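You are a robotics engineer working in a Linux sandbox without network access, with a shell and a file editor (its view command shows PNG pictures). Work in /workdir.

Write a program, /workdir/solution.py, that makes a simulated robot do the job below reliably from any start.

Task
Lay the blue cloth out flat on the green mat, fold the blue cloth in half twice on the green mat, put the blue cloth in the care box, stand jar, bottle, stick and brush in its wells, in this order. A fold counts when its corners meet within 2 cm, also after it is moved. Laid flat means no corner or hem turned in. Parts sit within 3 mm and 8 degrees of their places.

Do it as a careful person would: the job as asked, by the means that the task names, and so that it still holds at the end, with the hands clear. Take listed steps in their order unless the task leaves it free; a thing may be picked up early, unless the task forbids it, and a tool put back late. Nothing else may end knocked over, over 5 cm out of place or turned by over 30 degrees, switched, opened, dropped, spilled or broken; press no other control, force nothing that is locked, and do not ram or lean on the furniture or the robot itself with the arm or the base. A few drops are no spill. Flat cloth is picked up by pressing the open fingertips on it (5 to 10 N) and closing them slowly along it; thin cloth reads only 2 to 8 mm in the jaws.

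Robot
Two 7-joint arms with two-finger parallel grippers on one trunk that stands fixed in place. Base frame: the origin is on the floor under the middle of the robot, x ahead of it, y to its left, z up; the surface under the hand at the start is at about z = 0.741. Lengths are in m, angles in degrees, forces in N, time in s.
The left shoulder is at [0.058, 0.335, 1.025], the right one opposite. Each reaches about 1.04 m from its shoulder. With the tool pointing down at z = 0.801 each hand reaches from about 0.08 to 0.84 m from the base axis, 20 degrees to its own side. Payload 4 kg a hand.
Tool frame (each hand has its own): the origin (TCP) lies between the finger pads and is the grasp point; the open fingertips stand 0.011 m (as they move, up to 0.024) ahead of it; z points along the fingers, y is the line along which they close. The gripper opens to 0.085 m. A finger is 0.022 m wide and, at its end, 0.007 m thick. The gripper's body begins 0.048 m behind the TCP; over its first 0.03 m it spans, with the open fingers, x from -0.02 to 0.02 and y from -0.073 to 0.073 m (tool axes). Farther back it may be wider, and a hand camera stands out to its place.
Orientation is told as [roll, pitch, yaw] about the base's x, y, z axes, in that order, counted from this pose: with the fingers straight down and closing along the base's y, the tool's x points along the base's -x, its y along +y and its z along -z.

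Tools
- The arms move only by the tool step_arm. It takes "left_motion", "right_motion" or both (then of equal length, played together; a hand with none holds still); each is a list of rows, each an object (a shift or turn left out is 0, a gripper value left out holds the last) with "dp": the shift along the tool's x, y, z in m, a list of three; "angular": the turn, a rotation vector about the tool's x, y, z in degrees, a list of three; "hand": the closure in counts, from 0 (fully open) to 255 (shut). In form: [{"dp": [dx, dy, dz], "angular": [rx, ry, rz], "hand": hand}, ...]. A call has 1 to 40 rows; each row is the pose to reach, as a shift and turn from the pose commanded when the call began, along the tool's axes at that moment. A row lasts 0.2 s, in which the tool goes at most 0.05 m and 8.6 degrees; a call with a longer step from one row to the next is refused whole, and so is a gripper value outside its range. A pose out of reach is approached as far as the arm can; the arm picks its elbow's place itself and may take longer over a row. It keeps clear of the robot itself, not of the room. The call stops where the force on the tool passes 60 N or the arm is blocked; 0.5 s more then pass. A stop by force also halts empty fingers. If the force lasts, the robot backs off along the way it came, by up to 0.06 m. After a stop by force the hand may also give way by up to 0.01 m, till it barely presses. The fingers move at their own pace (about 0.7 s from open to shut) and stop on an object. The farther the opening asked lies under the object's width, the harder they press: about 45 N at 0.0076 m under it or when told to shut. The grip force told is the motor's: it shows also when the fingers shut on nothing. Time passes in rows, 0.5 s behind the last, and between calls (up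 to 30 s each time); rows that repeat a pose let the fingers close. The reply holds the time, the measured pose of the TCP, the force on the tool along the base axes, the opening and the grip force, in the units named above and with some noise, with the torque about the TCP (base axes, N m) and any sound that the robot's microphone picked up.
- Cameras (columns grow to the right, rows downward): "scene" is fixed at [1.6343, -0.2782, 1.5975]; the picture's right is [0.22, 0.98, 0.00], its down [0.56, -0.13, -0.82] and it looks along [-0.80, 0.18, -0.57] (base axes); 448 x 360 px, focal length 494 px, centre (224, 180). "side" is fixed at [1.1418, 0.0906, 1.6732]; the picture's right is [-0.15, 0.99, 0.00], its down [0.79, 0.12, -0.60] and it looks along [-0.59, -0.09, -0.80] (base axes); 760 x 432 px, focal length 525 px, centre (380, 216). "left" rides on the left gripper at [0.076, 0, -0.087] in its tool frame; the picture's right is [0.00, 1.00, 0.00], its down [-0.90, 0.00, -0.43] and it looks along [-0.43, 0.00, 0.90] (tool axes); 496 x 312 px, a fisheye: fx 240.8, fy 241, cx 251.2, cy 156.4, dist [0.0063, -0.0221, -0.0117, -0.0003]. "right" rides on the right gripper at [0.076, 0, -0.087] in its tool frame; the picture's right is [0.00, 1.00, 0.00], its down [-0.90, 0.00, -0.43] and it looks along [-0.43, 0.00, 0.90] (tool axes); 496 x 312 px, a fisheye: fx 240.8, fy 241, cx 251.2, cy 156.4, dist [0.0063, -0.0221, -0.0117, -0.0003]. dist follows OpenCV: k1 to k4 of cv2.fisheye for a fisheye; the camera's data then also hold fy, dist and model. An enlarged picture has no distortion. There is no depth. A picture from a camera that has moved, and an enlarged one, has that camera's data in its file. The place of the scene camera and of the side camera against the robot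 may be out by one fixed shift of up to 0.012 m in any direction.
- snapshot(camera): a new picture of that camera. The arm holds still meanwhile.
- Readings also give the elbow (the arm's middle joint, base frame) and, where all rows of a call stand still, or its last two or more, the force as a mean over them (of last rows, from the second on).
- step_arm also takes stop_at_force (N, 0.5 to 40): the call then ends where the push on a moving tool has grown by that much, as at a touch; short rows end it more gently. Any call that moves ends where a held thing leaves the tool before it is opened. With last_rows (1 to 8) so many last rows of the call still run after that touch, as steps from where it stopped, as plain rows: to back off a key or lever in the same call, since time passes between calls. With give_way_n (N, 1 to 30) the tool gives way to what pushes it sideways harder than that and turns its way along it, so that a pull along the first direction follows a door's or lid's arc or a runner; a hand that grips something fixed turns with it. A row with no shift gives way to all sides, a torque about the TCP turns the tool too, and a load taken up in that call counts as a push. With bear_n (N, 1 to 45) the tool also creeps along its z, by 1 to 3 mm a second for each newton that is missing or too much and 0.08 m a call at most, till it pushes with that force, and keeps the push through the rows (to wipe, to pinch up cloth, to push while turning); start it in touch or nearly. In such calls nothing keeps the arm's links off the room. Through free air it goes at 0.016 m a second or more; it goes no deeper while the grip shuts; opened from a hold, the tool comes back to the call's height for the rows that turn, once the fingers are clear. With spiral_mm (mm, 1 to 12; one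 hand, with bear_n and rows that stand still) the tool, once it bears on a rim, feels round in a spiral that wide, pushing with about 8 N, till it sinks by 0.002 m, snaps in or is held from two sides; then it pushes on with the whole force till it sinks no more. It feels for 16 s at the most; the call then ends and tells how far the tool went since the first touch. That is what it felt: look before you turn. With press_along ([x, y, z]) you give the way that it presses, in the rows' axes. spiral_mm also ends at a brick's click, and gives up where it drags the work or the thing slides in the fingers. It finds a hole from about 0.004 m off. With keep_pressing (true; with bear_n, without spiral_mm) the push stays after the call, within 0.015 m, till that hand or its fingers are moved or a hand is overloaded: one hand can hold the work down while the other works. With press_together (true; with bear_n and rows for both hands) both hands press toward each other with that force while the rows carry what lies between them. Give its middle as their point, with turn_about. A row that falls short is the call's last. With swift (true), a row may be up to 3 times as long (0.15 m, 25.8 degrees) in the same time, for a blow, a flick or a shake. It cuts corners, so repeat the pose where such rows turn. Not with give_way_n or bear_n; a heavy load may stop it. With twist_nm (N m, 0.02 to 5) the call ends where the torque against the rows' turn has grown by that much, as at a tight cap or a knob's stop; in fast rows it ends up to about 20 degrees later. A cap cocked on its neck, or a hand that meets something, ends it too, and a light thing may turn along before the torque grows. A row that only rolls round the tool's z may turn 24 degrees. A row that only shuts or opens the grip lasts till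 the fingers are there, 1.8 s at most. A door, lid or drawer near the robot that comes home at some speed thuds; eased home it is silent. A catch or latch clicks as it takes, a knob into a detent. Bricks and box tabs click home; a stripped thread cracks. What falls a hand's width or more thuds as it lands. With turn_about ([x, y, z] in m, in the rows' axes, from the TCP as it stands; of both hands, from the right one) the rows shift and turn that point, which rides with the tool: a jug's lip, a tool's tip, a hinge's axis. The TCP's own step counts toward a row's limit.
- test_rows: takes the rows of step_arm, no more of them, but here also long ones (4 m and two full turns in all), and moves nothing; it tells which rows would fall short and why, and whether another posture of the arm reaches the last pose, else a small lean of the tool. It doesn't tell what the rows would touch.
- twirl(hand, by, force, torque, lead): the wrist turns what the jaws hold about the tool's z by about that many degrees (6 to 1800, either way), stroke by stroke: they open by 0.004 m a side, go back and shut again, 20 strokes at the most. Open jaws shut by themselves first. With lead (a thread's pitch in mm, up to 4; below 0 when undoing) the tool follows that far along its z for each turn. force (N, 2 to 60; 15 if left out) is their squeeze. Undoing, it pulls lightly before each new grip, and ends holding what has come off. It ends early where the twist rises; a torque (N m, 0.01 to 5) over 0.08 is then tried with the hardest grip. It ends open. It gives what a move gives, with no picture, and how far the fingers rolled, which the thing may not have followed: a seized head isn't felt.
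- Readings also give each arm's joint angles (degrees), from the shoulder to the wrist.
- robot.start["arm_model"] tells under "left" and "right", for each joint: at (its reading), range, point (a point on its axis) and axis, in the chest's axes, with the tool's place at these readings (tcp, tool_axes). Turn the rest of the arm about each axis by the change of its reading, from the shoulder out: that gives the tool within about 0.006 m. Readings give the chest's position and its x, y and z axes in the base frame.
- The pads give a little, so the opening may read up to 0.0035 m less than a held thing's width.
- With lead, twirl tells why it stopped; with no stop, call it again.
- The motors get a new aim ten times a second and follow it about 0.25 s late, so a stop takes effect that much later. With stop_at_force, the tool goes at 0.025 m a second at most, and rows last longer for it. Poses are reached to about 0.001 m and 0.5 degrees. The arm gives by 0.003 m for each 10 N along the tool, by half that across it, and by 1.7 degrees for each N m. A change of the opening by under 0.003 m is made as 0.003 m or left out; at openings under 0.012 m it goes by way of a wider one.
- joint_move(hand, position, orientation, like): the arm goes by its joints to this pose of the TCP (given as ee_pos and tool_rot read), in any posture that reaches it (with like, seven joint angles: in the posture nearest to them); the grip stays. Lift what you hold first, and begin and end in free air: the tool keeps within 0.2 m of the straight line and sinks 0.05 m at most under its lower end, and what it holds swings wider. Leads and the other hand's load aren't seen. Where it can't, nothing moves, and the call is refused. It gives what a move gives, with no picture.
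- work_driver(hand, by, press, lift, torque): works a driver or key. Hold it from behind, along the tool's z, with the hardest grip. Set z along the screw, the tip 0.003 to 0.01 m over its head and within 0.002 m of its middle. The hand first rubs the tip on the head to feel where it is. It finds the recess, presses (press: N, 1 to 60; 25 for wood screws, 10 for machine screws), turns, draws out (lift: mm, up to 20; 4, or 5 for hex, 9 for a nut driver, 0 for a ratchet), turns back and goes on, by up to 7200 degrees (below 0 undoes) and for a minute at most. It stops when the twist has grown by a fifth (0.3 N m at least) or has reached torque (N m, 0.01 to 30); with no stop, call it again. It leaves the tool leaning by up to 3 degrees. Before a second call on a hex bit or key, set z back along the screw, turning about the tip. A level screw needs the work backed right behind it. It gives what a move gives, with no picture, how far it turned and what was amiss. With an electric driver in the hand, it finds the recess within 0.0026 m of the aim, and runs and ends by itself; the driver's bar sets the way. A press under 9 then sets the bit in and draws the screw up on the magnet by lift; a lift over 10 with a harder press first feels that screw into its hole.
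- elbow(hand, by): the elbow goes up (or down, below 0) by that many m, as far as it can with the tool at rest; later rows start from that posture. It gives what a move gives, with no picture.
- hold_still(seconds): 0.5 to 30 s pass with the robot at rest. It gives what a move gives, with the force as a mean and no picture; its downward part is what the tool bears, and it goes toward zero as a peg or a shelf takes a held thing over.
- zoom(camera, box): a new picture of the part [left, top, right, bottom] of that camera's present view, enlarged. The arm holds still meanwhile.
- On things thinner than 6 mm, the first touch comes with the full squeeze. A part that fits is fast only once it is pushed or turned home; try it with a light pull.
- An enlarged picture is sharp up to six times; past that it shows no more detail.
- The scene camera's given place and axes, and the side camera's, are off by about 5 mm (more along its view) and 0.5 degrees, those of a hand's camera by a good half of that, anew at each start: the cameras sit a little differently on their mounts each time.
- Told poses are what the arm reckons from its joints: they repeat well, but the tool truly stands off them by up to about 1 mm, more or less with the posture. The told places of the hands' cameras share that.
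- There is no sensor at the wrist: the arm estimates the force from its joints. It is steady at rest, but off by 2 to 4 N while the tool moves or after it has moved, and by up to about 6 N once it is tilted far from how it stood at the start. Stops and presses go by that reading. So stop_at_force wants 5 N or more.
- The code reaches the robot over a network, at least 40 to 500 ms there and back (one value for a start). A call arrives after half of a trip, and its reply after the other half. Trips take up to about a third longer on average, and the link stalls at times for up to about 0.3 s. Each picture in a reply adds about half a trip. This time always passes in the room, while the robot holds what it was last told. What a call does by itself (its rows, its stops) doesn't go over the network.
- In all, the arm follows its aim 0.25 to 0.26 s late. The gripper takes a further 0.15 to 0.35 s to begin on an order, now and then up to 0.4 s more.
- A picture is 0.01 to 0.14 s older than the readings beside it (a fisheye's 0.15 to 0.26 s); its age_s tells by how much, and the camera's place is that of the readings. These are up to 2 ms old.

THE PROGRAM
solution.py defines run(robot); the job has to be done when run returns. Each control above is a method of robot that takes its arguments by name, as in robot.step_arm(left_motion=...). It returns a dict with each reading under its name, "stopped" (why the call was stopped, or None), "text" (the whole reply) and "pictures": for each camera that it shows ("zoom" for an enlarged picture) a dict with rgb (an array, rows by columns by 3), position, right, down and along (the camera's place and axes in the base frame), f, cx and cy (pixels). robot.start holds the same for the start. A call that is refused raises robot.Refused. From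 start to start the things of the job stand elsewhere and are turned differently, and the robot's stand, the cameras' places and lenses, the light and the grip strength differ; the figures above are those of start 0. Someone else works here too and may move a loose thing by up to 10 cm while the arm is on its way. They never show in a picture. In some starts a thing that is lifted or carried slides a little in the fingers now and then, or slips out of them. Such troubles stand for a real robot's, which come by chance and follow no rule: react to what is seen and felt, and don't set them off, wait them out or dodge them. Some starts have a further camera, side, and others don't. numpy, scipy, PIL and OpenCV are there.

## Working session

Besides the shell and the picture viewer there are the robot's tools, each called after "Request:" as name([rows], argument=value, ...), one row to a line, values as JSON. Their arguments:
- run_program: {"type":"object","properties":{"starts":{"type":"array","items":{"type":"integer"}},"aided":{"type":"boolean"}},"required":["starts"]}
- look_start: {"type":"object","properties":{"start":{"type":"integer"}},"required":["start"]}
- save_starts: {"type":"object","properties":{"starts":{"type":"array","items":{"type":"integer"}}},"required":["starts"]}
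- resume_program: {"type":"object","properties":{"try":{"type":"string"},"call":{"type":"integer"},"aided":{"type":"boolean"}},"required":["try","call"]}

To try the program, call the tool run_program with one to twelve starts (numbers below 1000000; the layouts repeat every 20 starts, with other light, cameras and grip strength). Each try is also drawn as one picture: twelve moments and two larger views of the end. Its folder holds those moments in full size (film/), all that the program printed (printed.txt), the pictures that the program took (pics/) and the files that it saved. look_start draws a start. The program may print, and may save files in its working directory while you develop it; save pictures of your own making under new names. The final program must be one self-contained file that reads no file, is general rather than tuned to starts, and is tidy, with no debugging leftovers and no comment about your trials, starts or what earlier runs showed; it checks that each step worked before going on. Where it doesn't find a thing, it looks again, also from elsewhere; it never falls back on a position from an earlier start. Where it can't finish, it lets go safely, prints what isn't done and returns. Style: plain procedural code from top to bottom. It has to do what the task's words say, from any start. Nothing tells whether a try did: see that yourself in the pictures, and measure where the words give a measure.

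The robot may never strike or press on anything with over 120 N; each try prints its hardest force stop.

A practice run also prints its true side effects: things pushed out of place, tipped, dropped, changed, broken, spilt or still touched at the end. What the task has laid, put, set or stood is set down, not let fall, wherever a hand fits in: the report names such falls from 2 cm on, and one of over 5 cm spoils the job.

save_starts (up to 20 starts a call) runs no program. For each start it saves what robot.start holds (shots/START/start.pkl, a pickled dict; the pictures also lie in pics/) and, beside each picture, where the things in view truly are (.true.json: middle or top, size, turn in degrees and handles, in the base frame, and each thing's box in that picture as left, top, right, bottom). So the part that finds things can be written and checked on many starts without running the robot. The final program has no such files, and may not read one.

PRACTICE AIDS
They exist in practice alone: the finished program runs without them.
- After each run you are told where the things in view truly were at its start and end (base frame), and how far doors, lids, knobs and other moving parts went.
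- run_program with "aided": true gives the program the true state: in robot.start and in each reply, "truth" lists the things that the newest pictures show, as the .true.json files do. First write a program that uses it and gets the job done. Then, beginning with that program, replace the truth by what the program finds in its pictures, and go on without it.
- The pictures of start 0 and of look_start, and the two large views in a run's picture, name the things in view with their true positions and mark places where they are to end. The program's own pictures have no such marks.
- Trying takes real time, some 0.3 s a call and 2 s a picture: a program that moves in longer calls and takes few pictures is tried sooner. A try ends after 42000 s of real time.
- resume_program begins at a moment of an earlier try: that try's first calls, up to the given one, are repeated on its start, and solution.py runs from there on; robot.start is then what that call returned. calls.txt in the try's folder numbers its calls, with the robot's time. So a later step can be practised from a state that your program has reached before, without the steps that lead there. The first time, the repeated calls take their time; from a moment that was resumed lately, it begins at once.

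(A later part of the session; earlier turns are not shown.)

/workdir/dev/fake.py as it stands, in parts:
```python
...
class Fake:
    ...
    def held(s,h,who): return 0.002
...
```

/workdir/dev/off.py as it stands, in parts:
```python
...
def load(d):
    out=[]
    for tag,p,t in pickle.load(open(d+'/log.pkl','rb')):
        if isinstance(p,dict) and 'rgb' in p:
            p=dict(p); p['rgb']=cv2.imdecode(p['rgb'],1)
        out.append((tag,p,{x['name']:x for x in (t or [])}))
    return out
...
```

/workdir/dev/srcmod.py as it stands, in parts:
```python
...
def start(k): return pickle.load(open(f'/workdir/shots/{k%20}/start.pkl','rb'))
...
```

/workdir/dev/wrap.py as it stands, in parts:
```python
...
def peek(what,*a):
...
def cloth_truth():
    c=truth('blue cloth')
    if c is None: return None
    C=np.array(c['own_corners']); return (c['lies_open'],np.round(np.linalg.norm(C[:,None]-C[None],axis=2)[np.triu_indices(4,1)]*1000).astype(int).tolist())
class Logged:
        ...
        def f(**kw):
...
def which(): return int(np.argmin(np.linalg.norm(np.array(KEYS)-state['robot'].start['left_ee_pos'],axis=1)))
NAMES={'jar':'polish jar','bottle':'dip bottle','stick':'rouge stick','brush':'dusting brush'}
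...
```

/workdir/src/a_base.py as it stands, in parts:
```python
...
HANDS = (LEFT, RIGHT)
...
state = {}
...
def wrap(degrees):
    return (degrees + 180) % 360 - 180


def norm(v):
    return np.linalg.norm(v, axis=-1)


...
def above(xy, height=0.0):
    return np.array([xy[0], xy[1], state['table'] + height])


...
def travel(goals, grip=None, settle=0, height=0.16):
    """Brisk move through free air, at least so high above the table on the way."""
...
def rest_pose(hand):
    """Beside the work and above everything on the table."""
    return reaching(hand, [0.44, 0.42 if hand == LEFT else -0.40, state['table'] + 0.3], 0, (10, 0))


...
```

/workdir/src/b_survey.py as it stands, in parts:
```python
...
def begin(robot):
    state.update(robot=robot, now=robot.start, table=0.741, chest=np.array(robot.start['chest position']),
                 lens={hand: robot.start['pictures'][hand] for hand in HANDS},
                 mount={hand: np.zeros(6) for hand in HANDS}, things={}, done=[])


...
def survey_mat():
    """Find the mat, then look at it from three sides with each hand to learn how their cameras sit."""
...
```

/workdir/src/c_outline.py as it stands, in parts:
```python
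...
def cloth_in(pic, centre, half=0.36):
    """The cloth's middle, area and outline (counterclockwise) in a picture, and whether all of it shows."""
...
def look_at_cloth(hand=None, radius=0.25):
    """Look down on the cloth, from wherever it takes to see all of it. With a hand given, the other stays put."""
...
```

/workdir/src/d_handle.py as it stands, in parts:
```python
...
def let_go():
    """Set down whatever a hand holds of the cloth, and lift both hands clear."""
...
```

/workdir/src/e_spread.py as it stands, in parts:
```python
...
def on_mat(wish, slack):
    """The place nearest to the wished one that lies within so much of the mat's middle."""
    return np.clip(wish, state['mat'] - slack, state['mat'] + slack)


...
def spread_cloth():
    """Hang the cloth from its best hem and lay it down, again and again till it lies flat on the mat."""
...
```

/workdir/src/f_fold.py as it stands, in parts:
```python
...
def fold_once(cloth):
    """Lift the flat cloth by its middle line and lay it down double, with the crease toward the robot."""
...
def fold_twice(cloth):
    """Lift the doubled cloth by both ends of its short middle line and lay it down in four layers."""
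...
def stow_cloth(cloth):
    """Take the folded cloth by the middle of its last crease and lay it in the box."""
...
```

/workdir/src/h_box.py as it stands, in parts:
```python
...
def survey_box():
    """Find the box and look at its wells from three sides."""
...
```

```bash
cd /workdir && cat src/h_box.py src/i_things.py; echo ------; cat dev/wrap.py dev/u2.py dev/mk.sh
```

```text
# ---------------------------------------------------------------- the box

def look_round(hint, attempt):
    """Picture of a part of the table, and its middle: first the one round the hint, then others, then all askew."""
    patches = [state['mat'] + [ahead, aside] for ahead in (-0.04, 0.2) for aside in (-0.33, 0, 0.33)]
    patch = sorted(patches, key=lambda place: norm(place - hint))[attempt % len(patches)]
    hand, other = HANDS if patch[1] > state['mat'][1] - 0.1 else HANDS[::-1]
    heading = bearing(hand, patch) + SIGN[hand] * 50 * (attempt // len(patches))
    travel({hand: look_pose(hand, above(patch), 0.42, heading), other: rest_pose(other)}, settle=1)
    return close_up(hand, above(patch), 0.27), patch


def note_wells(pic, centre, half):
    """Take down where the picture shows the wells, if it shows their whole row."""
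    wells = {name: find_well(pic, name, centre, half) for name in WELLS}
    if any(place is None for place in wells.values()):
        return False
    gaps = np.diff(list(wells.values()), axis=0)
    if np.abs(norm(gaps) - 0.05).max() > 0.015 or norm(gaps.sum(0)) < 0.99 * norm(gaps).sum():
        return False
    state['wells'] = wells
    return True


def compartment():
    """The middle of the cloth's compartment, and the direction in which it lies from the wells."""
    first, last = state['wells']['jar'], state['wells']['brush']
    row = along(first - last)
    return (first + last) / 2 + 0.006 * row - 0.14 * square_to(row), -square_to(row)


def refine_mount(views):
    """Correct the right camera's mount and the table's height till the wells of all these views coincide."""
    seen = []
    for pic in views:
        for k, (name, place) in enumerate(state['wells'].items()):
            place = find_well(pic, name, place, 0.03)
            if place is not None:
                place = centred(pic, place, WELLS[name], WELL_TOP)
                seen.append((pic, k, WELLS[name], rim_rays(pic, place, WELLS[name], WELL_TOP)))
    if len(seen) < 9:
        return False
    spread = np.r_[[0.002] * 3, [0.004] * 3, 0.002, 0.0003]

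    def misfit(x):
        parts = [x[:8] / spread]
        for pic, k, radius, rays in seen:
            rays = Rotation.from_rotvec(pic['axes'] @ x[3:6]).apply(rays)
            points = fall_on(pic['position'] + pic['axes'] @ x[:3], rays, state['table'] + WELL_TOP + x[6])
            parts.append(0.4 * np.arcsinh((norm(points - x[8 + 2 * k:10 + 2 * k]) - radius - x[7]) / 0.0002))
        return np.concatenate(parts)

    x = least_squares(misfit, np.r_[np.zeros(8), np.ravel(list(state['wells'].values()))], x_scale=0.001).x
    peek('say', 'refined', len(seen), x[:8], float(np.median(np.abs(misfit(x)))), x[8:] - np.tile(state['mat'], 4))
    state['mount'][RIGHT] = state['mount'][RIGHT] + x[:6]
    state['table'] += x[6]
    state['wells'] = dict(zip(WELLS, x[8:].reshape(-1, 2)))
    return True


def survey_box():
    """Find the box and look at its wells from three sides."""
    for attempt in range(12):
        if note_wells(*look_round(state['mat'] - [0, 0.3], attempt), 0.25):
            middle, views = state['wells']['bottle'], []
            for heading in (-70, 10, 90):
                travel({RIGHT: reaching(RIGHT, above(middle, 0.085), heading)}, grip={RIGHT: FULL}, settle=2, height=0.085)
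                views.append(close_up(RIGHT, above(middle, WELL_TOP), 0.3))
            if note_wells(views[0], middle, 0.2) and refine_mount(views):
                return
    raise Trouble('the box was not found')

# ---------------------------------------------------------------- standing the things in their wells

HOLD = 0.031            # fingertips above the foot of a thing
LEEWAY = 0.016          # opening beyond a thing's width


def note_things(pic, centre, half):
    """Take down where the picture shows the things that are not in their wells yet; tells which it shows."""
    found = {}
    for name in THINGS:
        place = None if name in state['done'] else find_top(pic, name, centre, half)
        if place is not None and all(norm(place - other) > 0.02 for other in found.values()):
            found[name] = place
    state['things'].update(found)
    return found


def neighbours(name):
    """Place and radius of the other things that still stand about."""
    return [(place, THINGS[other][0] / 2) for other, place in state['things'].items()
            if other != name and other not in state['done']]


def hold_pose(hand, name, place, heading, lean=0, foot=0.0):
    """Pose that holds the thing standing at this place."""
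    q = make_pose(hand, above(place, foot + HOLD + 0.012), heading, lean * unit(heading))
    return backed(q, tips_ahead(THINGS[name][0]) - TIP - 0.012)


def way_to_hold(hand, name, goal):
    """Heading and lean that reach both the thing and its goal and leave the fingers most room; None if none do."""
    place, best, choice = state['things'][name], -np.inf, None
    for heading in bearing(hand, place) + np.arange(-90, 91, 10):
        leans = [lean for lean in sorted(range(-39, 40, 3), key=abs)
                 if all(within_reach(hand, hold_pose(hand, name, p, heading, lean)) for p in (place, goal))]
        if leans:
            axes, extent = np.array([unit(heading), unit(heading + 90)]), [0.014, (THINGS[name][0] + LEEWAY) / 2 + 0.02]
            room = min([norm(np.maximum(np.abs(axes @ (p - place)) - extent, 0)) - r for p, r in neighbours(name)] + [0.02])
            merit = room - 0.0005 * abs(leans[0]) - 0.00002 * abs(heading - bearing(hand, place))
            if merit > best:
                best, choice = merit, (heading, leans[0])
    return choice


def reach_over(name, relay):
    """Bring an open hand over the thing: the right one if it stands free near the relay place, else the left one.

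    Tells the hand and the heading and lean with which to take hold, or None if the thing is nowhere to be seen.
    """
    width, height, radius, _ = THINGS[name]
    hint, searches = state['things'].get(name, state['mat'] + [0, 0.3]), 0
    for _ in range(16):
        if name not in state['things']:
            note_things(*look_round(hint, searches), 0.25)
            searches += 1
            continue
        place = state['things'][name]
        free = all(norm(p - place) > 0.08 for p, _ in neighbours(name))
        upright = free and within_reach(RIGHT, hold_pose(RIGHT, name, place, 0, foot=0.08))
        hand, other = HANDS[::-1] if place[1] < relay[1] + 0.1 and upright or place[1] < -0.2 else HANDS
        way = (0, 0) if hand == RIGHT and upright else way_to_hold(hand, name, relay)
        if way is None:
            return None
        hover = raised(hand, hold_pose(hand, name, place, *way), 0.075)
        travel({hand: hover, other: rest_pose(other)}, grip={hand: width + LEEWAY}, settle=2, height=0.13)
        pic = close_up(hand, above(place, height), 0.3)
        if name not in note_things(pic, place, 0.16):
            del state['things'][name]
        elif norm(state['things'][name] - place) < 0.012:
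            state['things'][name] = centred(pic, state['things'][name], radius, height)
            return hand, *way
    return None


def has(hand, name):
    return abs(reading(hand, 'grip_width') - THINGS[name][0]) < 0.005


def take(hand, name, q):
    """Come down round the thing and shut the fingers on it; tells whether they have it."""
    go(hand, raised(hand, q, THINGS[name][1] - HOLD + 0.008), speed=0.1)
    if not go(hand, q, speed=0.05, stop_at_force=8):
        return False
    set_grip([hand], 0)
    peek('say', 'take', hand, name, reading(hand, 'grip_width'), reading(hand, 'grip_force'), off_truth(name, q))
    return has(hand, name)


def release(hand, name):
    set_grip([hand], THINGS[name][0] + 0.01)
    lift([hand], 0.065)


def stand(hand, name, q, height):
    """Carry the thing at this height to where the pose stands it, and feel it down."""
    go(hand, raised(hand, pose(hand), state['table'] + HOLD + height - pose(hand)[2]), raised(hand, q, height),
       shifted(q, 0, 0, 0.014), speed=0.15)
    if has(hand, name):
        go(hand, shifted(q, 0, 0, -0.0015), speed=0.015, stop_at_force=6)
        state['things'][name] = q[:2]


def distance_to_path(point, start, end):
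    share = np.clip((point - start) @ (end - start) / max(norm(end - start) ** 2, 1e-9), 0, 1)
    return norm(start + share * (end - start) - point)


def seat(name):
    """Feel the held thing down into the well under it; tells whether it went in."""
    q = hold_pose(RIGHT, name, state['wells'][name], pose(RIGHT)[3], foot=BOX_FLOOR)
    depth = WELL_TOP - BOX_FLOOR
    go(RIGHT, shifted(q, 0, 0, depth + 0.016), speed=0.1, settle=2)
    go(RIGHT, shifted(q, 0, 0, depth + 0.01), speed=0.03, settle=1)
    peek('say', 'aim', name, pose(RIGHT)[:2] - q[:2], pose(RIGHT)[4:], off_truth(name, q), well_error(name))
    go(RIGHT, shifted(q, 0, 0, -0.0015), speed=0.012, stop_at_force=6)
    peek('say', 'down', pose(RIGHT)[:3] - q[:3], reading(RIGHT, 'contact_force'))
    if has(RIGHT, name) and pose(RIGHT)[2] > q[2] + depth - 0.008:
        reply = step({RIGHT: [pose(RIGHT)] * 2}, bear_n=8, spiral_mm=3)
        peek('say', 'spiral', pose(RIGHT)[:3] - q[:3], reply['stopped'], reply['text'][-300:])
    return has(RIGHT, name) and pose(RIGHT)[2] < q[2] + depth - 0.008


def put_in_well(name, relay):
    """Centre the held thing by a second, crosswise grip, bring it beside its well, look, and put it in."""
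    out = compartment()[1]
    q = hold_pose(RIGHT, name, state['things'][name], angle(out) + 90)
    set_grip([RIGHT], THINGS[name][0] + 0.01)
    go(RIGHT, q, spin=80, speed=0.1, settle=1)
    set_grip([RIGHT], 0)
    if not has(RIGHT, name):
        return
    height = BOX_WALL + 0.018
    go(RIGHT, shifted(q, 0, 0, height), speed=0.12)
    for attempt in range(4):
        well = state['wells'][name]
        go(RIGHT, *[hold_pose(RIGHT, name, place, q[3], foot=height) for place in (
            np.r_[well[0] + 0.06, min(pose(RIGHT)[1], state['wells']['jar'][1] + 0.08)], well + 0.06 * out)],
           speed=0.18, settle=2)
        if not has(RIGHT, name):
            return
        pic = close_up(RIGHT, above(well, WELL_TOP), 0.3)
        place = find_well(pic, name, well, 0.15)
        if place is None:
            break
        place = centred(pic, place, WELLS[name], WELL_TOP)
        state['wells'] = {other: p + place - well for other, p in state['wells'].items()}
        if norm(place - well) < 0.02:
            if seat(name):
                return
            go(RIGHT, hold_pose(RIGHT, name, pose(RIGHT), q[3], foot=height), speed=0.08)
            if attempt:
                break
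    if has(RIGHT, name):
        stand(RIGHT, name, hold_pose(RIGHT, name, relay, q[3], foot=0.001), 0.095)


def in_well(name):
    """Whether the right hand, from over the well, sees the thing stand in it."""
    well = state['wells'][name]
    go(RIGHT, hold_pose(RIGHT, name, well, pose(RIGHT)[3], foot=0.085), grip=0.06, settle=1)
    place = find_top(close_up(RIGHT, above(well, 0.05), 0.06), name, well, 0.04, BOX_FLOOR)
    peek('say', 'in well', name, None if place is None else place - well, off_truth(name, well))
    return place is not None and norm(place - well) < 0.006


def stand_in_well(name):
    """Pass the thing from the left hand to the right one by way of the mat, and put it in its well."""
    relay = DEV.get('relay', on_mat([0.48, -0.05], 0.15))
    for _ in range(8):
        way = reach_over(name, relay)
        if way is None:
            break
        hand, heading, lean = way
        place = state['things'][name]
        if not take(hand, name, hold_pose(hand, name, place, heading, lean)):
            release(hand, name)
        elif way != (RIGHT, 0, 0):
            blocked = any(distance_to_path(p, place, relay) < 0.075 for p, _ in neighbours(name))
            stand(hand, name, hold_pose(hand, name, relay, heading, lean, 0.001), 0.09 if blocked else 0.035)
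            release(hand, name)
        else:
            put_in_well(name, relay)
            release(hand, name)
            if norm(pose(RIGHT)[:2] - state['wells'][name]) < 0.01 and in_well(name):
                state['done'].append(name)
                return
    raise Trouble(f'the {name} could not be stood in its well')
------

# ---- practice only
import pickle, sys
LOG=[]; DEV={}
def peek(what,*a):
    if isinstance(what,dict):
        extra={k:v for k,v in what.items() if 'reach' in k or 'sound' in k}
        if (what['stopped'] or extra) and 'as much as was asked' not in str(what['stopped']): print('  !',what['time'],DEV['who'],str(what['stopped'])[:70],str(list(extra.values()))[:130] if extra else '')
    elif what=='say': open('notes.txt','a').write(' '.join(str(np.round(x,4).tolist() if isinstance(x,(np.ndarray,float)) else x) for x in (state['now']['time'],*a))+'\n')
    elif what=='cloth':
        C,S,G,D=flaws(a[0]); mm=lambda v:np.round(v*1000).astype(int).tolist(); peek('say','cloth',cloth_truth(),'sides',mm(S),'gaps',mm(G),'strays',mm(D))
    elif what=='data': LOG.append((a[0],a[1],DEV.get('truth'))); pickle.dump(LOG,open('log.pkl','wb'))
    else:
        P=np.array(a[0],float); rad=a[1] if len(a)>1 else 0.2; cam=a[2] if len(a)>2 else 'scene'
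        pic=DEV['pics'].get(cam)
        if pic is None: return
        DEV['tag']=what
        if cam in HANDS: call('zoom',camera=cam,box=[170,120,330,280]); return
        uv=project(pic,P); r=pic['f']*rad/np.linalg.norm(P-pic['position']); H,Wd=pic['rgb'].shape[:2]
        try: call('zoom',camera=cam,box=[int(max(0,uv[0]-r)),int(max(0,uv[1]-r)),int(min(Wd,uv[0]+r)),int(min(H,uv[1]+r))])
        except Exception as e: print('peek',e)
def truth(name): return next((t for t in DEV.get('truth') or [] if t['name']==name),None)
def cloth_truth():
    c=truth('blue cloth')
    if c is None: return None
    C=np.array(c['own_corners']); return (c['lies_open'],np.round(np.linalg.norm(C[:,None]-C[None],axis=2)[np.triu_indices(4,1)]*1000).astype(int).tolist())
class Logged:
    def __init__(s,r):
        s.r=r; s.start=r.start; s.Refused=r.Refused; DEV['truth']=r.start.get('truth'); DEV['pics']=dict(r.start.get('pictures',{})); DEV['n']=0
    def __getattr__(s,name):
        def f(**kw):
            fr=sys._getframe(1); names=[]
            while fr and len(names)<8: names.append(fr.f_code.co_name); fr=fr.f_back
            names=[n for n in names if not n.startswith('<') and n not in('call','step','move','go','travel','snapshot','close_up','peek')]
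            DEV['who']='/'.join(names[:2][::-1]); r=getattr(s.r,name)(**kw); DEV['n']+=1
            if 'truth' in r: DEV['truth']=r['truth']
            if name in('zoom','snapshot'):
                cam=kw['camera']; p=dict(r['pictures']['zoom' if name=='zoom' else cam]); p['rgb']=cv2.imencode('.png',p['rgb'])[1]; p['cam']=cam; p['n']=DEV['n']; p['time']=state['now']['time']
                if cam in HANDS: p['tcp'],p['axes']=tool(cam); p['mount']=state['mount'][cam]; p['width']=reading(cam,'grip_width')
                p['state']={k:v for k,v in state.items() if k not in('robot','now','lens')}
                LOG.append((DEV.pop('tag',DEV['who']),p,DEV['truth'])); pickle.dump(LOG,open('log.pkl','wb'))
            return r
        return f
KEYS=[[0.467, 0.278, 1.041], [0.477, 0.406, 1.067], [0.489, 0.237, 0.984], [0.462, 0.286, 1.09], [0.493, 0.228, 1.039], [0.547, 0.306, 0.994], [0.501, 0.209, 1.016], [0.52, 0.35, 1.004], [0.512, 0.181, 1.014], [0.507, 0.195, 1.042], [0.529, 0.225, 0.989], [0.485, 0.245, 1.075], [0.51, 0.323, 1.014], [0.515, 0.334, 1.037], [0.503, 0.205, 1.018], [0.516, 0.357, 1.005], [0.508, 0.367, 1.079], [0.535, 0.528, 0.997], [0.49, 0.235, 1.067], [0.436, 0.324, 1.084]]
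def which(): return int(np.argmin(np.linalg.norm(np.array(KEYS)-state['robot'].start['left_ee_pos'],axis=1)))
NAMES={'jar':'polish jar','bottle':'dip bottle','stick':'rouge stick','brush':'dusting brush'}
def off_truth(name,q):
    t=truth(NAMES[name]); return None if t is None else (np.round((np.array(t['centre'][:2])-q[:2])*1000,1).tolist(),t['foot_top_z'][0],t['tilt'])
def well_error(name):
    t=truth('care box')
    return None if t is None else np.round((state['wells'][name]-t['top'][:2]-[-0.14,dict(jar=.07,bottle=.0116,stick=-.0382,brush=-.0828)[name]])*1000,1).tolist()
def run(robot):
    try:
        begin(Logged(robot)); k=which(); DEV.update(delta=(0,0.004)[k%2],width=0.045,slide=(0.016,0.022)[k//2%2],overlap=0.006); peek('say',{a:DEV[a] for a in('delta','slide')})
        box=np.array(truth('care box')['top'][:2]); survey_mat()
        state['cloth']=cloth_in(robot.start['pictures']['scene'],state['mat'],0.6)['middle']
        c=spread_cloth(); out=[cloth_truth()]
        if fold_once(c):
            c=look_at_cloth(RIGHT if 0 else None,0.21); peek('cloth',c); out.append(cloth_truth())
            fold_twice(c); c=look_at_cloth(None,0.15); peek('cloth',c); out.append(cloth_truth()); peek('quarter',above(state['cloth']),0.13)
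            stow_cloth(c,box); c=look_at_cloth(None,0.16); peek('cloth',c); out.append(cloth_truth())
        print(out)
    except Exception as e:
        import traceback; print(traceback.format_exc()[-300:])
#!/bin/bash
# dev/mk.sh devfile : practice build
cd /workdir; cat src/*.py dev/wrap.py $1 > solution.py; python3 -m py_compile solution.py && wc -l solution.py; date
```

```bash
cd /workdir && cat dev/fake.py dev/srcmod.py dev/off.py dev/show.py dev/plans.py; nproc; free -g; cat shots/0/*.true.json 2>/dev/null | head -5; ls shots/0 shots/0/pics
```

```text
# kinematic stand-in: python3 dev/fake.py [layout] ; runs solution.py against a drawn table
import sys,pickle,json,os,numpy as np,cv2
from scipy.spatial.transform import Rotation as Rot
sys.path.insert(0,'/workdir'); os.chdir('/workdir/tmp')
import solution as S
K=int(sys.argv[1]) if len(sys.argv)>1 else 0
st=pickle.load(open(f'/workdir/shots/{K}/start.pkl','rb')); T={t['name']:t for t in json.load(open(f'/workdir/shots/{K}/pics/000_scene.true.json'))['things']}
mat=np.array(T['green mat']['top'][:2]); D=np.diag([-1.,1,-1])
def rect(c,a,b,deg=0):
    e=S.unit(deg); n=S.square_to(e); return np.array([c+e*a*i+n*b*j for i,j in((-1,-1),(1,-1),(1,1),(-1,1))])
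class Fake:
    class Refused(Exception): pass
    def __init__(s):
        s.start=dict(st,truth=list(T.values())); s.t=0
        s.p={h:np.array(st[h+'_ee_pos']) for h in S.HANDS}; s.R={h:Rot.from_euler('xyz',st[h+'_tool_rot'],degrees=True).as_matrix()@D for h in S.HANDS}
        s.head={h:180*round((S.angle(s.p[h][:2]-[.058,.335*S.SIGN[h]])-S.SIGN[h]*(8+st[h+'_joint angles'][6]))/180) for h in S.HANDS}; s.w={h:0.085 for h in S.HANDS}; s.n=0
        c=np.array(T['blue cloth']['own_corners'])[:,:2]; s.poly=np.array([c[3],c[3]+[0.08,-0.03],c[3]+[0.16,-0.01],c[2],c[0]+[0.03,0.04],c[0],c[1]])
    def reply(s,stopped=None):
        r={'time':round(s.t,1),'stopped':stopped,'text':'','truth':list(T.values())}
        for h in S.HANDS:
            r[h+'_ee_pos']=s.p[h].tolist(); r[h+'_tool_rot']=Rot.from_matrix(s.R[h]@D).as_euler('xyz',degrees=True).tolist(); r[h+'_grip_width']=s.w[h]; r[h+'_grip_force']=30.; r[h+'_contact_force']=[0,0,0]; r[h+'_torque']=[0,0,0]
            r[h+'_joint angles']=[0]*6+[S.SIGN[h]*(S.bearing(h,s.p[h])-s.head[h])-8]
        return r
    def step_arm(s,**kw):
        s.n+=1; k=3 if kw.get('swift') else 1; ns=set(); who=[]; fr=sys._getframe(1)
        while fr: who.append(fr.f_code.co_name); fr=fr.f_back
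        for h in S.HANDS:
            rows=kw.get(h+'_motion')
            if not rows: continue
            json.dumps(rows); ns.add(len(rows)); p0,R0=s.p[h],s.R[h]; warn=None
            for i,row in enumerate(rows):
                p=p0+R0@row.get('dp',[0,0,0]); R=R0@Rot.from_rotvec(row.get('angular',[0,0,0]),degrees=True).as_matrix()
                d=np.linalg.norm(p-s.p[h]); a=np.degrees(Rot.from_matrix(s.R[h].T@R).magnitude())
                if d>0.05*k or a>8.6*k: raise Fake.Refused(f'row {i} {d} {a} {who[:6]}')
                s.p[h],s.R[h]=p,R; z=R[:,2]; lean=S.along(z[:2])*np.degrees(np.arctan2(np.hypot(*z[:2]),-z[2]))
                s.head[h]+=S.wrap(S.angle(S.tilt(lean).T@R[:,0])-s.head[h]); w=np.linalg.norm(p-0.31*z-S.shoulder(h))
                if not 0.295<w<0.72: warn=f'stretch {w:.3f}'
                if abs(s.head[h]-S.bearing(h,p))>166: warn=f'heading {s.head[h]:.0f}'
                if 'hand' in row: s.w[h]=max(0.085*(1-row['hand']/255),s.held(h,who))
            if warn: print('  fake:',h,warn,[n for n in who[1:9] if n not in('f','call','step','move')])
        assert len(ns)==1 and max(ns)<=40; s.t+=0.2*max(ns)+0.6
        if 'lay' in who or 'stow_cloth' in who:
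            c=S.on_mat([0.58,0],0.025)
            if 'fold_once' in who: s.poly=rect(S.on_mat([0.595,-0.08],[0.11,0.035]),0.078,0.157,1)
            elif 'fold_twice' in who: s.poly=rect(S.on_mat([0.59,-0.08],0.1),0.08,0.08,0)
            elif 'stow_cloth' in who: s.poly=rect(mat+[0.005,-0.345],0.08,0.08,0)
            else: s.poly=rect(c,0.158,0.158,2)
        return s.reply()
    def held(s,h,who): return 0.002
    def hold_still(s,seconds): s.t+=seconds; return s.reply()
    def cam(s,c):
        p=dict(st['pictures'][c])
        if c in S.HANDS: R=s.R[c]; p.update(position=s.p[c]+R@S.CAMERA,right=R@[0,1,0],down=R@[-0.902,0,-0.431],along=R@[-0.431,0,0.902])
        return p
    def rays(s,p,u,v):
        x=(u-p['cx'])/p['f']; y=(v-p['cy'])/p['f']; z=np.ones_like(x)
        if p.get('model')=='fisheye':
            r=np.hypot(x,y)+1e-9; th=r
            for _ in range(5): th=r/np.polyval([*p['dist'][::-1],1],np.minimum(th,1.2)**2)
            x,y,z=x/r*np.sin(th),y/r*np.sin(th),np.cos(th)
        d=x[...,None]*p['right']+y[...,None]*p['down']+z[...,None]*p['along']; return d/np.linalg.norm(d,axis=-1,keepdims=True)
    def draw(s,p):
        tex=np.zeros((1600,1600,3),np.uint8); tex[:]=(170,130,100); px=lambda P:np.round((np.array(P)+[0.2,0.8])[:,::-1]*1000).astype(np.int32)
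        cv2.fillPoly(tex,[px(rect(mat,.21,.21))],(60,115,85)); cv2.fillPoly(tex,[px(s.poly)],(110,160,220))
        H,W=p['rgb'].shape[:2]; d=s.rays(p,*np.meshgrid(np.arange(W)*1.,np.arange(H)*1.)); P=p['position']+d*((0.741-p['position'][2])/np.minimum(d[...,2:],-1e-3))
        p['rgb']=cv2.remap(tex,((P[...,1]+0.8)*1000).astype(np.float32),((P[...,0]+0.2)*1000).astype(np.float32),1); return p
    def snapshot(s,camera): return {'pictures':{camera:s.draw(s.cam(camera))},'stopped':None}
    def zoom(s,camera,box):
        p=s.cam(camera); a=s.rays(p,np.array((box[0]+box[2])/2),np.array((box[1]+box[3])/2)); r=np.cross(p['down'],a); r/=np.linalg.norm(r)
        q=dict(rgb=np.zeros((496,496,3)),position=p['position'],along=a,right=r,down=np.cross(a,r),f=248/np.tan((box[2]-box[0])/2/p['f']),cx=248,cy=248)
        return {'pictures':{'zoom':s.draw(q)},'stopped':None}
f=Fake(); S.run(f); print('calls',f.n,'time',round(f.t))
# exec all src files into the caller's namespace
import glob,sys
sys.path.insert(0,'/workdir/dev')
def peek(*a): pass
for _f in sorted(glob.glob('/workdir/src/*.py')): exec(compile(open(_f).read(),_f,'exec'))
import off,pickle
def start(k): return pickle.load(open(f'/workdir/shots/{k%20}/start.pkl','rb'))
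def shot_truth(k):
    import json
    return {t['name']:t for t in json.load(open(f'/workdir/shots/{k%20}/pics/000_scene.true.json'))['things']}
def fixed(p):
    state.update(p['state']); return without_fingers(corrected(p,p['mount']),p['tcp'],p['width']) if 'mount' in p else p
import sys,glob,pickle,re
sys.path.insert(0,'/workdir/dev')
import numpy as np, cv2
def load(d):
    out=[]
    for tag,p,t in pickle.load(open(d+'/log.pkl','rb')):
        if isinstance(p,dict) and 'rgb' in p:
            p=dict(p); p['rgb']=cv2.imdecode(p['rgb'],1)
        out.append((tag,p,{x['name']:x for x in (t or [])}))
    return out
def runs(n): return sorted(glob.glob(f'/workdir/runs/{n:03d}_start*'),key=lambda s:int(re.findall(r'start(\d+)',s)[0]))
def grid(ims,cols,out='/workdir/tmp/t.png',labels=None):
    h=max(i.shape[0] for i in ims); w=max(i.shape[1] for i in ims); o=[]
    for k,i in enumerate(ims):
        if i.ndim==2: i=np.dstack([i]*3)
        i=cv2.copyMakeBorder(np.ascontiguousarray(i[:,:,::-1]),0,h-i.shape[0],0,w-i.shape[1],cv2.BORDER_CONSTANT)
        if labels: cv2.putText(i,str(labels[k]),(3,14),0,0.5,(0,255,255),1)
        o.append(i)
    while len(o)%cols: o.append(np.zeros_like(o[0]))
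    cv2.imwrite(out,np.vstack([np.hstack(o[r:r+cols]) for r in range(0,len(o),cols)]))
import sys; sys.path.insert(0,'/workdir/dev')
from off import *
n=int(sys.argv[1]); w=int(sys.argv[2]); cols=int(sys.argv[3]); pat=sys.argv[4] if len(sys.argv)>4 else '.'; st=sys.argv[5].split(',') if len(sys.argv)>5 else None
ims=[];lab=[]
for d in runs(n):
    s=d.split('start')[-1]
    if st and s not in st: continue
    for i,(tag,p,t) in enumerate(load(d)):
        if re.search(pat,tag) and isinstance(p,dict) and 'rgb' in p:
            k=w/max(p['rgb'].shape[:2]); ims.append(cv2.resize(p['rgb'],None,fx=k,fy=k,interpolation=cv2.INTER_AREA)); lab.append(f'{s} {i} {tag}')
grid(ims,cols,labels=lab)
# python3 dev/plans.py RUN [starts] [regex] [half] [cols]: plan views of logged looks with true corners
import sys,re; sys.path.insert(0,'/workdir/dev')
from srcmod import *
n=int(sys.argv[1]); st=sys.argv[2].split(',') if len(sys.argv)>2 and sys.argv[2]!='all' else None; pat=sys.argv[3] if len(sys.argv)>3 else 'look_at_cloth'
half=float(sys.argv[4]) if len(sys.argv)>4 else 0.25; cols=int(sys.argv[5]) if len(sys.argv)>5 else 8; W=min(1900//cols,400); ims=[]; lab=[]
for d in off.runs(n):
    s=d.split('start')[-1]
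    if st and s not in st: continue
    for i,(tag,p,T) in enumerate(off.load(d)):
        if not(re.search(pat,tag) and isinstance(p,dict) and 'rgb' in p) or 'model' in p and p['model']=='fisheye' or p['cam'] not in HANDS: continue
        state['table']=p['state']['table']; p=corrected(p,p['mount']); c=np.array(T['blue cloth']['centre'][:2]) if 'blue cloth' in T else p['state']['cloth']
        im=plan(p,grid(c,half,2*half/W)).astype(np.uint8).copy()
        for k,P in enumerate(T.get('blue cloth',{}).get('own_corners',[])):
            u=(int((P[1]-c[1]+half)/(2*half/W)),int((P[0]-c[0]+half)/(2*half/W))); cv2.circle(im,u,2,(255,0,0) if P[2]<0.7455 else (255,255,0),-1)
        ims.append(im); lab.append(f"{s} #{i} t{p['time']:.0f}")
off.grid(ims,cols,labels=lab)
2
               total        used        free      shared  buff/cache   available
Mem:               3           0           3           0           0           3
Swap:              0           0           0
shots/0:
pics
start.pkl

shots/0/pics:
000_left.json
000_left.png
000_left.true.json
000_right.json
000_right.png
000_right.true.json
000_scene.json
000_scene.png
000_scene.true.json
000_side.json
000_side.png
000_side.true.json
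```

View /workdir/start0/pics/000_side.png

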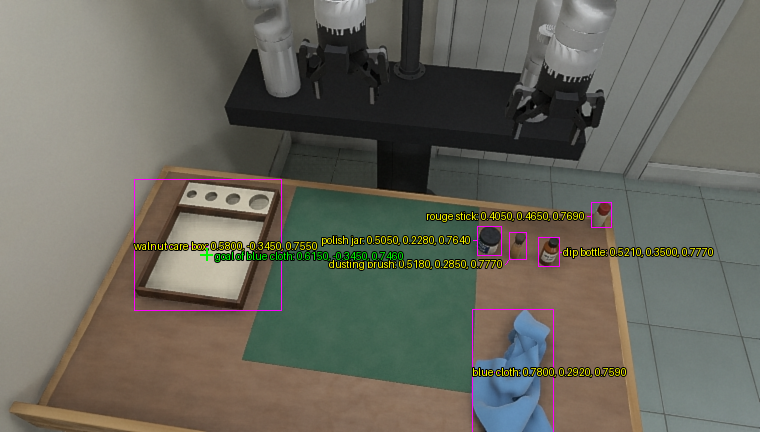

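```bash
cd /workdir && python3 -c "
import json
T=json.load(open('shots/0/pics/000_scene.true.json'))
print([k for k in T])
for t in T['things']: print(json.dumps(t)[:700])
"
```

```text
['time_s', 'things']
{"name": "blue cloth", "centre": [0.78, 0.292, 0.759], "corners": [[0.925, 0.266, 0.754], [0.91, 0.366, 0.741], [0.654, 0.3, 0.767], [0.661, 0.288, 0.741]], "top_z": 0.802, "own_corners": [[0.661, 0.288, 0.741], [0.763, 0.268, 0.741], [0.91, 0.366, 0.741], [0.758, 0.218, 0.741]], "lies_open": 0.27, "box": [335, 203, 419, 281]}
{"name": "green mat", "top": [0.61, 0.0, 0.741], "size": [0.42, 0.42], "yaw": -90.0}
{"name": "care box", "top": [0.615, -0.345, 0.746], "size": [0.2, 0.201], "yaw": -90.0}
{"name": "polish jar", "centre": [0.505, 0.228, 0.764], "size": [0.044, 0.044, 0.046], "yaw": 25.0, "tilt": 2, "foot_top_z": [0.74, 0.787], "box": [297, 167, 314, 188]}
{"name": "dip bottle", "centre": [0.521, 0.35, 0.777], "size": [0.03, 0.03, 0.074], "yaw": 100.0, "tilt": 0, "foot_top_z": [0.74, 0.814], "box": [340, 160, 353, 185]}
{"name": "rouge stick", "centre": [0.405, 0.465, 0.769], "size": [0.025, 0.025, 0.058], "yaw": -119.0, "tilt": 0, "foot_top_z": [0.74, 0.798], "box": [360, 141, 370, 160]}
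{"name": "dusting brush", "centre": [0.518, 0.285, 0.777], "size": [0.02, 0.02, 0.074], "yaw": -69.0, "tilt": 0, "foot_top_z": [0.74, 0.814], "box": [321, 162, 331, 186]}
{"name": "walnut care box", "centre": [0.58, -0.345, 0.755], "size": [0.214, 0.286, 0.03], "yaw": -90.0, "tilt": 0, "foot_top_z": [0.74, 0.77], "box": [62, 182, 155, 271]}
```

```bash
cd /workdir && python3 - <<'E'
import re
s=open('dev/fake.py').read()
s=s.replace("""    def held(s,h,who): return 0.002
""","""    def held(s,h,who):
        tip=s.p[h]+0.012*s.R[h][:,2]
        for n,I in s.items.items():
            if s.has.get(h)==n or (np.linalg.norm(tip[:2]-I[:2])<0.012 and I[2]<tip[2]<I[2]+0.06): s.near=n; return S.THINGS[n][0]
        s.near=None
        return 0.002 if tip[2]<0.78 or s.w[h]<0.003 else 0
""")
s=s.replace("""if 'hand' in row: s.w[h]=max(0.085*(1-row['hand']/255),s.held(h,who))""",
"""if s.has.get(h): s.items[s.has[h]]=s.items[s.has[h]]+p-pp
                if 'hand' in row:
                    want=0.085*(1-row['hand']/255); lim=s.held(h,who); s.w[h]=max(want,lim); s.has[h]=s.near if want<lim else None""")
s=s.replace("s.p[h],s.R[h]=p,R; z=R[:,2]","pp=s.p[h]; s.p[h],s.R[h]=p,R; z=R[:,2]")
s=s.replace("s.w={h:0.085 for h in S.HANDS}; s.n=0","s.w={h:0.085 for h in S.HANDS}; s.n=0; s.has={}; s.items={n:np.r_[T[v]['centre'][:2],0.741] for n,v in S.NAMES.items()}")
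s=s.replace("""        p['rgb']=cv2.remap(tex,((P[...,1]+0.8)*1000).astype(np.float32),((P[...,0]+0.2)*1000).astype(np.float32),1); return p""",
"""        im=cv2.remap(tex,((P[...,1]+0.8)*1000).astype(np.float32),((P[...,0]+0.2)*1000).astype(np.float32),1)
        def at(z): return (p['position']+d*((z-p['position'][2])/np.minimum(d[...,2:],-1e-3)))[...,:2]
        Q=at(0.768)-mat-[-0.135,-0.345]; im[(abs(Q[...,0])<0.03)&(abs(Q[...,1])<0.1)]=(200,188,162)
        for y,r in zip((.07,.0116,-.0382,-.0828),S.WELLS.values()): im[np.linalg.norm(Q-[0,y],axis=-1)<r]=(120,112,96)
        for n,I in s.items.items():
            w,hh,r,t=S.THINGS[n]; g=50; col=(g*np.exp(t[0]),g,g/np.exp(t[1]))
            if n=='bottle':
                for z in np.linspace(0,0.05,8): im[np.linalg.norm(at(I[2]+z)-I[:2],axis=-1)<0.015]=(110,55,20)
            im[np.linalg.norm(at(I[2]+hh)-I[:2],axis=-1)<r]=col if n!='brush' else (150,132,114)
        p['rgb']=im; return p""")
open('dev/fake.py','w').write(s)
w=open('dev/wrap.py').read()
w=w.replace("    elif what=='data'","    elif what=='score': pass\n    elif what=='data'")
open('dev/wrap.py','w').write(w)
E
cat > dev/u3.py <<'E'
def guarded(f,*a):
    try: return f(*a)
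    except Exception as e:
        import traceback; print(f.__name__,state['now']['time'],traceback.format_exc()[-250:] if not isinstance(e,Trouble) else e); return None
def cloth_part(out):
    state['cloth']=cloth_in(state['robot'].start['pictures']['scene'],state['mat'],0.6)['middle']
    c=spread_cloth(); out.append((state['now']['time'],cloth_truth()))
    ok=fold_once(c); let_go(); c=look_at_cloth(None,0.21); peek('cloth',c); out.append((ok,cloth_truth()))
    if not ok: return
    ok=fold_twice(c); let_go(); c=look_at_cloth(None,0.15); peek('cloth',c); out.append((ok,cloth_truth())); peek('quarter',above(state['cloth']),0.13)
    if not ok: return
    survey_box()
    ok=stow_cloth(c); let_go(); c=look_at_cloth(None,0.16); peek('cloth',c); out.append((ok,cloth_truth()))
    return ok
def run(robot):
    begin(Logged(robot)); k=which(); DEV.update(passes=6,offset=(0.004,0.008)[k%2],depth=(0.028,0.036)[k//2%2]); out=[]
    survey_mat()
    ok=guarded(cloth_part,out); print(out)
    if 'wells' not in state: guarded(let_go); guarded(survey_box)
    for name in THINGS: guarded(stand_in_well,name)
    travel({hand: rest_pose(hand) for hand in HANDS})
    print(state['done'],state['now']['time'])
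E
bash dev/mk.sh dev/u3.py; rm -f tmp/notes.txt; time python3 dev/fake.py 0; cat tmp/notes.txt | cut -c1-200
```

```text
1344 solution.py
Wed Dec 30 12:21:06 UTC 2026
[(52.8, (0.27, [104, 261, 120, 177, 50, 212])), (True, (0.27, [104, 261, 120, 177, 50, 212])), (True, (0.27, [104, 261, 120, 177, 50, 212])), (True, (0.27, [104, 261, 120, 177, 50, 212]))]
stand_in_well 380.8 the brush could not be stood in its well
['jar', 'bottle', 'stick'] 382.4
calls 210 time 382
9.4 cloth (0.27, [104, 261, 120, 177, 50, 212]) sides [175, 253, 170, 131] gaps [17, 4, 21, 4] strays [106, 77, 34, 46]
9.4 hem 1.4084 False -135.0813 0
20.4 pinch ('r', 0.002, 30.0)
33.6 pinch ('l', 0.002, 30.0)
37.0 taut -0.05 0.32 [0, 0, 0] 0.002 0.002
52.8 cloth (0.27, [104, 261, 120, 177, 50, 212]) sides [316, 315, 315, 316] gaps [3, 2, 3, 3] strays [1, 1, 1, 1]
61.4 pinch ('l', 0.002, 30.0) ('r', 0.002, 30.0)
74.2 cloth (0.27, [104, 261, 120, 177, 50, 212]) sides [315, 156, 314, 156] gaps [3, 2, 3, 3] strays [1, 1, 1, 1]
94.6 lifted (0.002, 30.0) (0.002, 30.0)
112.0 cloth (0.27, [104, 261, 120, 177, 50, 212]) sides [159, 160, 159, 160] gaps [3, 2, 3, 3] strays [0, 0, 0, 0]
121.0 refined 12 [-0.0001, -0.0, 0.0, -0.0002, 0.0002, 0.0, 0.0, 0.0] 0.1224 [-0.135, -0.275, -0.135, -0.3334, -0.135, -0.3833, -0.135, -0.4279]
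136.0 stow 0.002
145.4 cloth (0.27, [104, 261, 120, 177, 50, 212]) sides [161, 159, 160, 159] gaps [3, 2, 3, 3] strays [0, 1, 0, 0]
152.8 take left jar 0.043 30.0 ([-0.1, 0.2], 0.74, 2)
167.4 take right jar 0.043 30.0 ([24.9, 277.8], 0.74, 2)
178.6 aim jar [0.0, 0.0] [0.0, 0.0] ([30.1, 503.0], 0.74, 2) [-0.1, -0.0]
182.2 down [0.0, 0.0, -0.0015] [0, 0, 0]
185.6 in well jar [0.0, 0.0012] ([30.1, 503.0], 0.74, 2)
192.2 take left bottle 0.03 30.0 ([-0.1, -0.1], 0.74, 0)
208.0 take right bottle 0.03 30.0 ([40.8, 400.1], 0.74, 0)
219.6 aim bottle [0.0, 0.0] [0.0, 0.0] ([46.1, 683.4], 0.74, 0) [-0.1, 0.0]
223.2 down [0.0, 0.0, -0.0015] [0, 0, 0]
226.6 in well bottle [0.0, 0.0012] ([46.1, 683.4], 0.74, 0)
247.4 take left stick 0.025 30.0 ([-0.1, -0.1], 0.74, 0)
263.2 take right stick 0.025 30.0 ([-75.1, 515.1], 0.74, 0)
275.0 aim stick [0.0, 0.0] [0.0, 0.0] ([-69.9, 848.2], 0.74, 0) [-0.1, -0.0]
278.6 down [0.0, 0.0, -0.0015] [0, 0, 0]
282.0 in well stick [0.0, 0.0012] ([-69.9, 848.2], 0.74, 0)
288.6 take left brush 0.02 30.0 ([-0.2, -0.0], 0.74, 0)
303.4 take right brush 0.02 30.0 ([37.9, 335.0], 0.74, 0)
315.4 aim brush [0.0, 0.0] [0.0, 0.0] ([43.1, 712.8], 0.74, 0) [-0.1, -0.0]
319.0 down [0.0, 0.0, -0.0015] [0, 0, 0]
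322.4 in well brush [0.0, 0.02] ([43.1, 712.8], 0.74, 0)
340.6 take right brush 0.0 30.0 ([14.3, 713.0], 0.74, 0)
348.2 take right brush 0.0 30.0 ([17.1, 712.8], 0.74, 0)
355.8 take right brush 0.0 30.0 ([17.8, 712.8], 0.74, 0)
363.4 take right brush 0.0 30.0 ([17.9, 712.7], 0.74, 0)
371.0 take right brush 0.0 30.0 ([18.0, 712.7], 0.74, 0)
378.6 take right brush 0.0 30.0 ([18.0, 712.7], 0.74, 0)
real	0m33.675s
user	0m33.148s
sys	0m2.054s
```

```bash
cd /workdir && cat > dev/u4.py <<'E'
def guarded(f,*a):
    try: return f(*a)
    except Exception as e:
        import traceback; print(f.__name__,state['now']['time'],traceback.format_exc()[-250:] if not isinstance(e,Trouble) else e); return None
def made(c,a,b):
    P=np.array([c+[a*i,b*j] for i,j in((-1,-1),(1,-1),(1,1),(-1,1))]); return {'outline':np.vstack([np.linspace(P[i],P[(i+1)%4],50,endpoint=False) for i in range(4)])}
def run(robot):
    global holding
    begin(Logged(robot)); k=which(); DEV.update(passes=6,offset=0.004,depth=0.032)
    survey_mat()
    if k in (0,1,2,3):
        holding=lambda hand: True
        print(state['mat'], guarded(fold_twice,made(on_mat([0.595,-0.08],[0.11,0.035]),0.078,0.157)))
        guarded(survey_box)
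        print(guarded(stow_cloth,made(on_mat([0.57,-0.08],0.11),0.08,0.08)))
    else:
        guarded(survey_box)
        for name in (('jar','brush'),('bottle','stick'))[k%2]: guarded(stand_in_well,name)
    print(state['done'],state['now']['time'])
E
bash dev/mk.sh dev/u4.py; python3 dev/fake.py 1; python3 - <<'E'
import json
for k in range(20):
    T={t['name']:t for t in json.load(open(f'/workdir/shots/{k}/pics/000_scene.true.json'))['things']}
    m=T['green mat']['top'][:2]
    print(k,m,[[round(a-b,2) for a,b in zip(T[n]['centre'][:2],m)] if n in T else None for n in('blue cloth','polish jar','dip bottle','rouge stick','dusting brush')])
E
```

```text
1341 solution.py
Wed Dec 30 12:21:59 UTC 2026
[0.60996106 0.0499322 ] True
True
[] 75.2
calls 33 time 75
0 [0.61, 0.0] [[0.17, 0.29], [-0.1, 0.23], [-0.09, 0.35], [-0.2, 0.47], [-0.09, 0.28]]
1 [0.61, 0.05] [[0.14, 0.29], [-0.09, 0.31], [0.05, 0.44], [-0.15, 0.45], [-0.1, 0.37]]
2 [0.56, -0.1] [[0.13, 0.3], [-0.05, 0.29], [-0.16, 0.44], [-0.06, 0.34], [-0.11, 0.33]]
3 [0.56, -0.05] [[0.1, 0.25], [-0.14, 0.43], [-0.03, 0.43], [-0.12, 0.28], [-0.18, 0.29]]
4 [0.61, -0.1] [[0.14, 0.29], [-0.09, 0.44], [-0.16, 0.29], [-0.18, 0.37], [-0.05, 0.3]]
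5 [0.51, -0.1] [[0.17, 0.27], [-0.11, 0.27], [-0.16, 0.33], [0.03, 0.41], [-0.17, 0.39]]
6 [0.56, -0.1] [[0.11, 0.28], [-0.18, 0.3], [-0.17, 0.36], [-0.01, 0.25], [0.03, 0.44]]
7 [0.61, -0.05] [[0.1, 0.29], [-0.15, 0.33], [-0.0, 0.41], [0.06, 0.42], [-0.04, 0.35]]
8 [0.51, -0.15] [[0.15, 0.27], [-0.18, 0.39], [-0.1, 0.4], [-0.13, 0.26], [-0.16, 0.3]]
9 [0.61, -0.15] [[0.12, 0.29], [-0.09, 0.27], [-0.13, 0.41], [-0.18, 0.3], [0.02, 0.39]]
10 [0.71, -0.1] [[0.12, 0.27], [-0.04, 0.43], [-0.17, 0.46], [-0.11, 0.38], [-0.11, 0.26]]
11 [0.56, -0.05] [[0.14, 0.23], [-0.15, 0.38], [-0.13, 0.26], [0.01, 0.28], [-0.16, 0.32]]
12 [0.61, 0.0] [[0.1, 0.32], [-0.12, 0.27], [-0.13, 0.44], [-0.18, 0.35], [-0.1, 0.33]]
13 [0.61, 0.0] [[0.14, 0.25], [0.08, 0.39], [-0.04, 0.26], [-0.12, 0.29], [-0.16, 0.44]]
14 [0.66, -0.1] [[0.12, 0.23], [-0.17, 0.34], [-0.07, 0.27], [0.07, 0.38], [-0.16, 0.26]]
15 [0.51, 0.0] [[0.16, 0.29], [-0.14, 0.42], [-0.04, 0.31], [-0.2, 0.35], [-0.19, 0.24]]
16 [0.51, -0.05] [[0.12, 0.3], [-0.06, 0.34], [-0.01, 0.27], [-0.02, 0.4], [-0.15, 0.37]]
17 [0.51, 0.0] [[0.1, 0.27], [-0.07, 0.3], [-0.14, 0.44], [-0.18, 0.32], [-0.05, 0.39]]
18 [0.56, -0.1] [[0.11, 0.35], [-0.04, 0.42], [-0.03, 0.26], [-0.11, 0.37], [-0.18, 0.29]]
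19 [0.66, 0.0] [[0.14, 0.24], [-0.11, 0.43], [0.02, 0.41], [-0.01, 0.26], [-0.18, 0.46]]
```

```bash
cd /workdir && sed -i 's/k in (0,1,2,3)/k in (0,8,10,15)/' dev/u4.py && bash dev/mk.sh dev/u4.py
```

```text
1341 solution.py
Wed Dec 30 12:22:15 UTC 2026
```

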